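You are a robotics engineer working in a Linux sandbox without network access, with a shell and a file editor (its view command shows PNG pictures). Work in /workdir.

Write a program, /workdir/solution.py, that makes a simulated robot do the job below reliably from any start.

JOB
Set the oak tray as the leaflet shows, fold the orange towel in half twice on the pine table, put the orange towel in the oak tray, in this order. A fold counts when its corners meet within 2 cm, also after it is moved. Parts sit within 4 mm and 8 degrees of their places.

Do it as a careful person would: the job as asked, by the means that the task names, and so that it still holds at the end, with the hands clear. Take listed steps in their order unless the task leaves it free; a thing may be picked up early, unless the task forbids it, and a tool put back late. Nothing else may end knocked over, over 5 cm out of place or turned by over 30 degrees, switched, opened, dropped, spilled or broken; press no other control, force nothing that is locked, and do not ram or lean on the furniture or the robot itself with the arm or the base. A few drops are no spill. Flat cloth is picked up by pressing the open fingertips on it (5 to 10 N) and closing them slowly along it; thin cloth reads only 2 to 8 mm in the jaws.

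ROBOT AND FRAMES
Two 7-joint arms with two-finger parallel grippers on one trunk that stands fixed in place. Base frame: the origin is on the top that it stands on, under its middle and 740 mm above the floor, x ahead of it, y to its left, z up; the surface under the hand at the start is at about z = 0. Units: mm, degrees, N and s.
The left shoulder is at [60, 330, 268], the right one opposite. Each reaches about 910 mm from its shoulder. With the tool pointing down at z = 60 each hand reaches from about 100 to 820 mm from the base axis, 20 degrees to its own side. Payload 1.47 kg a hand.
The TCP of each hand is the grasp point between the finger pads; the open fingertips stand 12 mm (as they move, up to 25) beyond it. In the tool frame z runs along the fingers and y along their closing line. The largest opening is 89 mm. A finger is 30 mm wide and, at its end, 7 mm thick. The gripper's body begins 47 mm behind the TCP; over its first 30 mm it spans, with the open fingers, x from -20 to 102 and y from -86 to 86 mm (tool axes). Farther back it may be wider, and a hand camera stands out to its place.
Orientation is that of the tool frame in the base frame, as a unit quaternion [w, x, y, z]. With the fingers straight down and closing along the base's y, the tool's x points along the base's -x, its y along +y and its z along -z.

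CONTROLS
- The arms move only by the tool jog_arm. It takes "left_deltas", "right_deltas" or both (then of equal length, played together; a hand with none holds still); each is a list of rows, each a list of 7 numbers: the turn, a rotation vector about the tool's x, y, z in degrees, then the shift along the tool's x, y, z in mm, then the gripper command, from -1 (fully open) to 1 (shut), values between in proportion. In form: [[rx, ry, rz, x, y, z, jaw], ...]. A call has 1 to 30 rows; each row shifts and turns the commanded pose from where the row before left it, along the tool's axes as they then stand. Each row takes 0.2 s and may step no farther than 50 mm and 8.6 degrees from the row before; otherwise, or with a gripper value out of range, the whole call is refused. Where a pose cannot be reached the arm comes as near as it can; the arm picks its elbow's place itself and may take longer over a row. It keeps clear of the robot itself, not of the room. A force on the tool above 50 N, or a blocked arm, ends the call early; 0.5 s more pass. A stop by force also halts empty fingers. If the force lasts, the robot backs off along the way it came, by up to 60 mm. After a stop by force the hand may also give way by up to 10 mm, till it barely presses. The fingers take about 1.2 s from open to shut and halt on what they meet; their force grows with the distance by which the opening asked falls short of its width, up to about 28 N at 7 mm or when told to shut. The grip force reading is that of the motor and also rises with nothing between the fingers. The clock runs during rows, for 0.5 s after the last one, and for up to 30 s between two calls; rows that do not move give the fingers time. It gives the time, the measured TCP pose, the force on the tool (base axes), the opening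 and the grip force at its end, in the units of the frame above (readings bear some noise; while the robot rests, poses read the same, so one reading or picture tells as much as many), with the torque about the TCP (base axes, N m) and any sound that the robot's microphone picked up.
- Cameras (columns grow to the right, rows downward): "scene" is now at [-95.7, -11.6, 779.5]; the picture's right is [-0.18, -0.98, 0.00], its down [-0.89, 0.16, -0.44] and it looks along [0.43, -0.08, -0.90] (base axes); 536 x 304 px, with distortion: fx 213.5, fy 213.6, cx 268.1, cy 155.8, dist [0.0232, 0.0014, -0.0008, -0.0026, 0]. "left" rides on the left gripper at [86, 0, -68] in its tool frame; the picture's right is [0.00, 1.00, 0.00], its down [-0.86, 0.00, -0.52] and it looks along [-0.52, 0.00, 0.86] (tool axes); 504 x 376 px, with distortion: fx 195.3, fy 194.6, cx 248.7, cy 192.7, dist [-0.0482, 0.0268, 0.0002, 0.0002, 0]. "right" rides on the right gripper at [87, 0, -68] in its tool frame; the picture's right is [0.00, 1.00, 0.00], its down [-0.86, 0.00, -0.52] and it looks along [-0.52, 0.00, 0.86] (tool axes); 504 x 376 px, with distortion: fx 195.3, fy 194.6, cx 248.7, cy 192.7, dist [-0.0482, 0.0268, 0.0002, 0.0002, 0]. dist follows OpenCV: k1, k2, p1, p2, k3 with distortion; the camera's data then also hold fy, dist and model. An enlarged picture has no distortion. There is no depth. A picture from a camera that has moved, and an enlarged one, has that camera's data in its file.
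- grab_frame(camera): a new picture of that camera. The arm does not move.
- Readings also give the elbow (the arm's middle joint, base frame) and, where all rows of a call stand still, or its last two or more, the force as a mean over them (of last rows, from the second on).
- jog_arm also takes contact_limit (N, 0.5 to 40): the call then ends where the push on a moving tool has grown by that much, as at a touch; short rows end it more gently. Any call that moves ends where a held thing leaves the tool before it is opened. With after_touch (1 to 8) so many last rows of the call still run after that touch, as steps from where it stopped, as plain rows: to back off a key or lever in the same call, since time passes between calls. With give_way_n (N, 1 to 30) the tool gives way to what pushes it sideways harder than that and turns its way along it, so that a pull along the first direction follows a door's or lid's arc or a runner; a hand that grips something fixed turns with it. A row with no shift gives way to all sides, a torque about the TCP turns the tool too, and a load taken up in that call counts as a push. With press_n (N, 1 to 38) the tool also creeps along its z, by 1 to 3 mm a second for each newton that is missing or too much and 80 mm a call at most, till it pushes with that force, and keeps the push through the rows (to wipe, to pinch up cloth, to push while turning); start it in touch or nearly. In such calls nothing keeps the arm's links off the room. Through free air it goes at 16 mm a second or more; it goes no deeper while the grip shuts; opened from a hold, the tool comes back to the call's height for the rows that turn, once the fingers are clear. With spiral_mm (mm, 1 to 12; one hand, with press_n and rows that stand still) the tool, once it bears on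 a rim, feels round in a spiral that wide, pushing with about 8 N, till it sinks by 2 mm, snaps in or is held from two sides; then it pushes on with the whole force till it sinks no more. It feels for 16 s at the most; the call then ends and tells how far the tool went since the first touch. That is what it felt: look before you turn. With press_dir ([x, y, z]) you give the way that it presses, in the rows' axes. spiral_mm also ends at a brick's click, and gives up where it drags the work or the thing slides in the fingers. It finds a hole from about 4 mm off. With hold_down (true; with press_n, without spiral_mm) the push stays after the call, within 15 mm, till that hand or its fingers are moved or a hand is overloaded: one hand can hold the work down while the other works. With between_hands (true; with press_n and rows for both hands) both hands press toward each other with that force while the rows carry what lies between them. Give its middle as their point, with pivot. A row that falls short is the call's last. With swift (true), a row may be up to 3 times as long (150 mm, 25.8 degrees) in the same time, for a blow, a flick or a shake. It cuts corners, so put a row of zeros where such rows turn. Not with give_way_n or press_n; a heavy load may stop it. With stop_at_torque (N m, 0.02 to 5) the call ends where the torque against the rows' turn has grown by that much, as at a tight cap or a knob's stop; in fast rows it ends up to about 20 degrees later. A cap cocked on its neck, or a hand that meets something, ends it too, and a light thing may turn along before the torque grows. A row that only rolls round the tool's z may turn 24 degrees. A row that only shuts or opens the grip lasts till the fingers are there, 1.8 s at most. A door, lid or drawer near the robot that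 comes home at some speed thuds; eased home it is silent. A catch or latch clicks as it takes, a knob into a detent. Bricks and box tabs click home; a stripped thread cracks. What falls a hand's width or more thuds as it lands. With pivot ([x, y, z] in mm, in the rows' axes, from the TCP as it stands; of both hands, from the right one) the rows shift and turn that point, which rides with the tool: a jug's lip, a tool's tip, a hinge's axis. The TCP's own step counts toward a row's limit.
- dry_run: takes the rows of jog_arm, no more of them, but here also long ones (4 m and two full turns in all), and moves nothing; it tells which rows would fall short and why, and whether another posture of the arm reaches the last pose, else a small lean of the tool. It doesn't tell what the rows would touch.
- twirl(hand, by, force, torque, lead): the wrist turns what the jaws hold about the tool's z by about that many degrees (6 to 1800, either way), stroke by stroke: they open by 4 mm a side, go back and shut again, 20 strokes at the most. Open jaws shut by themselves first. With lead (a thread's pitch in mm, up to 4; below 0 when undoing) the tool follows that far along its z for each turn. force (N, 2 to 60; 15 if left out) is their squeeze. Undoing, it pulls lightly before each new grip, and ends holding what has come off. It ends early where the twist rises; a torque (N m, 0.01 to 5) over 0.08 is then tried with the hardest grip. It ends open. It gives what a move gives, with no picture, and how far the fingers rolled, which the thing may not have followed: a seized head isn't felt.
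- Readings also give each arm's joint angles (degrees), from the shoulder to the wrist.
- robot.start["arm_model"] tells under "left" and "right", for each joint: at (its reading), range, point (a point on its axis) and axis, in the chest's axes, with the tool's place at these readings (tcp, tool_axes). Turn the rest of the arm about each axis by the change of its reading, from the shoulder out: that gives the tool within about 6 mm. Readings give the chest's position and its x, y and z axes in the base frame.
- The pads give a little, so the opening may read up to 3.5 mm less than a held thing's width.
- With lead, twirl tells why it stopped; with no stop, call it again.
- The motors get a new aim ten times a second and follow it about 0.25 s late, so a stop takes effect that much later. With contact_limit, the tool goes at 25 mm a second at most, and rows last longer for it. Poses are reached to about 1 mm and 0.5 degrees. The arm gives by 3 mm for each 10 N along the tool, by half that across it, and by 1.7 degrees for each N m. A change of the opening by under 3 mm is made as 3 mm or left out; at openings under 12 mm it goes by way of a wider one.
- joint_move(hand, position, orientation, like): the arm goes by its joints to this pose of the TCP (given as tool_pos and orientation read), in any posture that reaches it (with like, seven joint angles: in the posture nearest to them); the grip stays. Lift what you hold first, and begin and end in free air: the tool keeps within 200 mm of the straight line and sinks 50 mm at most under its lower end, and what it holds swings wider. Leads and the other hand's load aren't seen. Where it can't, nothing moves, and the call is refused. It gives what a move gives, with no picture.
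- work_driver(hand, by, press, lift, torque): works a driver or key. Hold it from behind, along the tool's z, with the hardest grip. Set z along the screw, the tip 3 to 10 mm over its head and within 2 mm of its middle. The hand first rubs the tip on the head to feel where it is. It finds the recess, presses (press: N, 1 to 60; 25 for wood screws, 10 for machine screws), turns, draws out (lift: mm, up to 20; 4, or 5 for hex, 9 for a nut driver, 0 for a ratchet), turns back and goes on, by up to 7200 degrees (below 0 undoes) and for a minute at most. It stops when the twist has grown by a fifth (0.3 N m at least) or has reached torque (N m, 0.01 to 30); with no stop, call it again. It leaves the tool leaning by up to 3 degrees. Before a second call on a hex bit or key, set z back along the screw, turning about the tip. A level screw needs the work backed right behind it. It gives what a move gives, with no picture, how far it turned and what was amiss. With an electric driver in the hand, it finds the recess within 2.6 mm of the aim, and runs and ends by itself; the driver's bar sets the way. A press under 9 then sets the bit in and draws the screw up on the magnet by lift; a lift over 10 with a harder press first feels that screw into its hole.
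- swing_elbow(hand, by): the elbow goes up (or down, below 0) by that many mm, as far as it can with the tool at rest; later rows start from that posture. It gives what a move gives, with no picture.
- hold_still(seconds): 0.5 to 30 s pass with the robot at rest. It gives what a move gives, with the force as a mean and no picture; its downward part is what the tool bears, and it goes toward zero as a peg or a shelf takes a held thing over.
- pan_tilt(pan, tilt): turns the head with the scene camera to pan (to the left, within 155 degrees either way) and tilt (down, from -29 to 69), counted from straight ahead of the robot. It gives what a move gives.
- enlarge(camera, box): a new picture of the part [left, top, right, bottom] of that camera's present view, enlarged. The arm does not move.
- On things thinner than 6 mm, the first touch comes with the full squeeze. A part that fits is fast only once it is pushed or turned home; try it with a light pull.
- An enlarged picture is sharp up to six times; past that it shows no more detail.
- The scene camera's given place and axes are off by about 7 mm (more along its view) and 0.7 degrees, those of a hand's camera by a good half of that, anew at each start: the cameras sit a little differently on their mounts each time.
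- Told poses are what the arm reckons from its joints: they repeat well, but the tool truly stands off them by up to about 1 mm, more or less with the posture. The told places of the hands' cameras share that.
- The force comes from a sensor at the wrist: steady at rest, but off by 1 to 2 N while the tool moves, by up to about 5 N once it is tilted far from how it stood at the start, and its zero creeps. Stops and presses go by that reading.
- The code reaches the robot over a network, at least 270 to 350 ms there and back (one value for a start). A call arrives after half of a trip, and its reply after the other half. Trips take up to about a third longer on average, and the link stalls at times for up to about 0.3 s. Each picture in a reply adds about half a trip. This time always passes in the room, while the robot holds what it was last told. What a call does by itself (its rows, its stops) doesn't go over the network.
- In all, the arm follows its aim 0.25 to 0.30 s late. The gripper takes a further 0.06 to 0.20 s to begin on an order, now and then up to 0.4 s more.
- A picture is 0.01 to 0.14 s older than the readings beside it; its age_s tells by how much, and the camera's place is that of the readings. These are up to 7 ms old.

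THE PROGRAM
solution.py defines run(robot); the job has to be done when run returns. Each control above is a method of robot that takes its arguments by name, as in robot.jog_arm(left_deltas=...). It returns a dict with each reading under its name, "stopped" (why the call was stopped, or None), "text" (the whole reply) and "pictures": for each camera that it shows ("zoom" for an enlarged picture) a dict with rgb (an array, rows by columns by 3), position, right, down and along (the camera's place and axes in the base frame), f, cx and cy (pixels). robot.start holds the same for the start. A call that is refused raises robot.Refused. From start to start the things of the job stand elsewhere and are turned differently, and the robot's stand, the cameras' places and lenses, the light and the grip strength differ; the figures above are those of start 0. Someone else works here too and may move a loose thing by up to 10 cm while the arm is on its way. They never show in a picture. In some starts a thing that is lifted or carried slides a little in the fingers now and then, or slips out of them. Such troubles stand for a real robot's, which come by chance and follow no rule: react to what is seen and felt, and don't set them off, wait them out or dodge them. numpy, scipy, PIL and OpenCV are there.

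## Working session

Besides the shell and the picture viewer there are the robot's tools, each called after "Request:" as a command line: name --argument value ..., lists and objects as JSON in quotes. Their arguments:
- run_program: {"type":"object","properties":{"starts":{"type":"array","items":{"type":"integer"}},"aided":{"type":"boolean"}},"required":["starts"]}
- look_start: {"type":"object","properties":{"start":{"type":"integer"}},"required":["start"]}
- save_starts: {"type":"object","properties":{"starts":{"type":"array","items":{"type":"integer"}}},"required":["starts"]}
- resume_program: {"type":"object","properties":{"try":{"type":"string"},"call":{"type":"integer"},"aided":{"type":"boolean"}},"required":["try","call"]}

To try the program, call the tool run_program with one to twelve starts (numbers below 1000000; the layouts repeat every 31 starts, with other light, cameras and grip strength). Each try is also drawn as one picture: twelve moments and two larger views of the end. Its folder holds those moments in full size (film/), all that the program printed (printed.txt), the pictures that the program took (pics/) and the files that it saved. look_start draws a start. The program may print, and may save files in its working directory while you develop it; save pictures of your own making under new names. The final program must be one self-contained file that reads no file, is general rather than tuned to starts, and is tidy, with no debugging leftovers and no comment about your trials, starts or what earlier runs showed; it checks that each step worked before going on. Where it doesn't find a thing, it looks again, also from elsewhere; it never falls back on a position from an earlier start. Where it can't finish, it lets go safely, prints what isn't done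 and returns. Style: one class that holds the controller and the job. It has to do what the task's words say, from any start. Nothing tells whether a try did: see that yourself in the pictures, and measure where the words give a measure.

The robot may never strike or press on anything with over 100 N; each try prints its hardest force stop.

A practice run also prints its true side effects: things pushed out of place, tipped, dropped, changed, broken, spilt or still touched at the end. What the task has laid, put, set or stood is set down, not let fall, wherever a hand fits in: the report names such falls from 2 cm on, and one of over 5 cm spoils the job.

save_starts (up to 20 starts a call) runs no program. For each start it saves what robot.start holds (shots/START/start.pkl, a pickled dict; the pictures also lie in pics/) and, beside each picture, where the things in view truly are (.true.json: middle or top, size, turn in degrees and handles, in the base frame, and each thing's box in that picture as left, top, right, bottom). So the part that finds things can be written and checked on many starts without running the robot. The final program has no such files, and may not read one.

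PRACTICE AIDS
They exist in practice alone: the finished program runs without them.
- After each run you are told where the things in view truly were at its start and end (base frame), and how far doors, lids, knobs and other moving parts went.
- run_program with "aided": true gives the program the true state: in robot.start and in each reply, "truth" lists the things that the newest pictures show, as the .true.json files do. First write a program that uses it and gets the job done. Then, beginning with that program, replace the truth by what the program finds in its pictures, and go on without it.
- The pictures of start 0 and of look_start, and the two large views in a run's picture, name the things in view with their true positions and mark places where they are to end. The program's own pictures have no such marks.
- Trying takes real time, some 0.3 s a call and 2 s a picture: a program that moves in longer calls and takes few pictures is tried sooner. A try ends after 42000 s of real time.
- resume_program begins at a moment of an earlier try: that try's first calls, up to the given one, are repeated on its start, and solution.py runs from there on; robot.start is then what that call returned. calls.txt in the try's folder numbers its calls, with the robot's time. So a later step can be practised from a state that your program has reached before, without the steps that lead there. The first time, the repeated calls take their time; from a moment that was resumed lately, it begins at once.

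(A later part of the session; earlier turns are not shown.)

View /workdir/tmp/v.png

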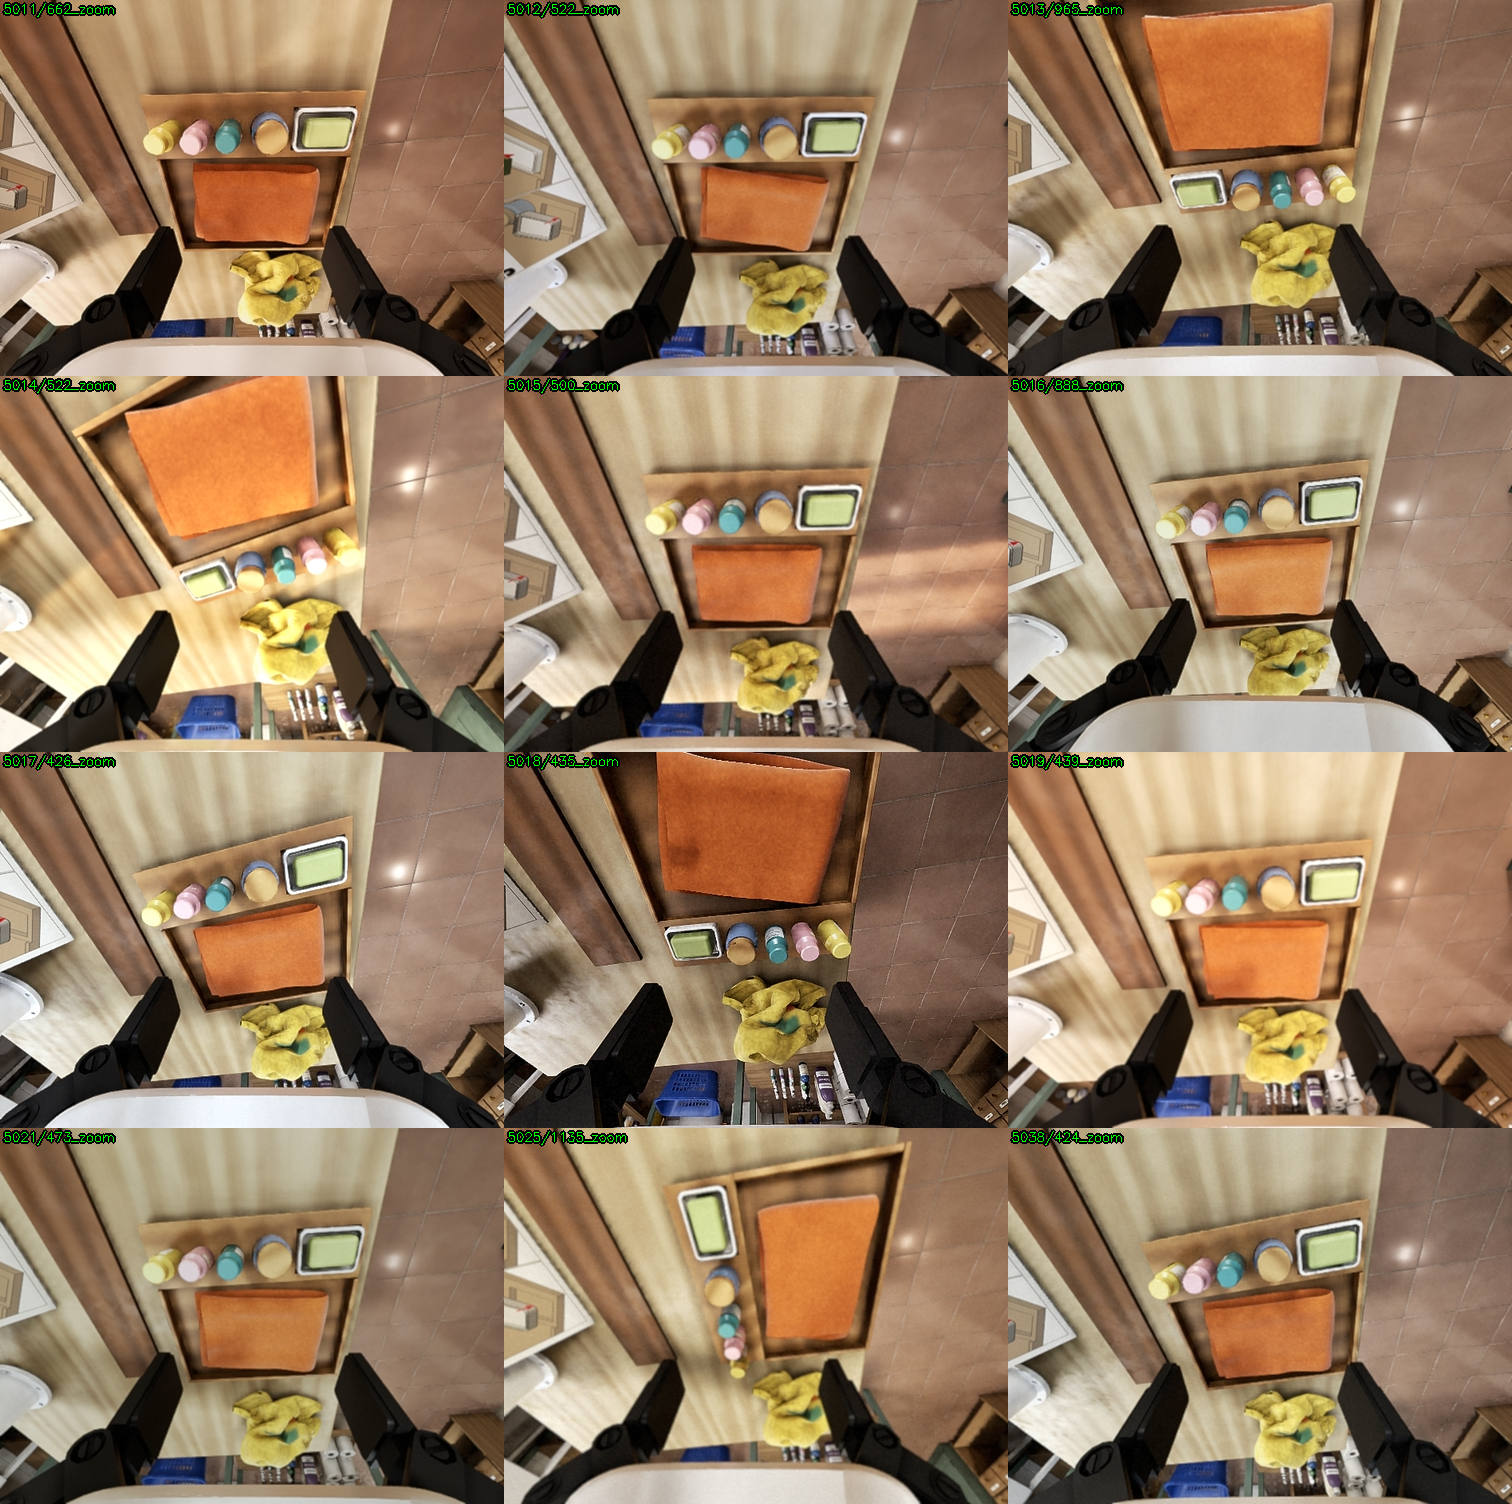

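```bash
cd /workdir && for d in runs/110_start*; do cmp solution.py $d/solution.py; done; echo "compared"; python3 -m py_compile solution.py && echo compiles; grep -n -i -E "open\(|pickle|imwrite|imread|np\.load|truth|print\(|debug|todo" solution.py; grep -n "#" solution.py | grep -v -- "-----"; awk 'length>120' solution.py | wc -l; cat runs/110_start*/printed.txt | sed 's/stopped in row [0-9]* //' | sort | uniq -c | sort -rn | cut -c1-110
```

```text
compared
compiles
1798:            print(f"Setback: {setback}")
1825:    print("Not done: " + ", ".join(undone) if undone else "The job is done.")
229:# The well that the leaflet gives each part, in the tray's frame: x, y, and its radius or half sides
258:PARTS = *BOTTLES, "crock", "cork", "dish", "soap"  # in the leaflet's order
655:        self.range[3, 0] = 23  # the controller stretches the elbow no farther
656:        self.comfort = self.range.copy()  # keeps the upper arm off the trunk and the wrist off its singularity
752:    RELEASE = 52, -68, 0  # where the folded towel is let go, from the bay's middle
759:    # x from the table's far edge, share of the strip's length and y from its right end, z, and the tool's angles
0
     12 The job is done.
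     11 Setback: the hands do not hold opposite corners
     10 Setback: the towel's next corner does not lie on top
      4 Setback: the jaws did not get the towel
      4 Setback: (left hand): the held thing left the tool; the commanded pose is now the measured one
      2 Setback: the towel's corners have drifted apart
      2 Setback: the corners lie too far apart with this side of the towel outward
      2 Setback: (right hand): the held thing left the tool; the commanded pose is now the measured one
      1 Setback: there is no room to take the towel there
      1 Setback: the jaws did not get the cork
      1 Setback: the fingers met something on the way to the pink
      1 Setback: the fingers met something on the way to the cork
      1 Setback: the cork has moved
```

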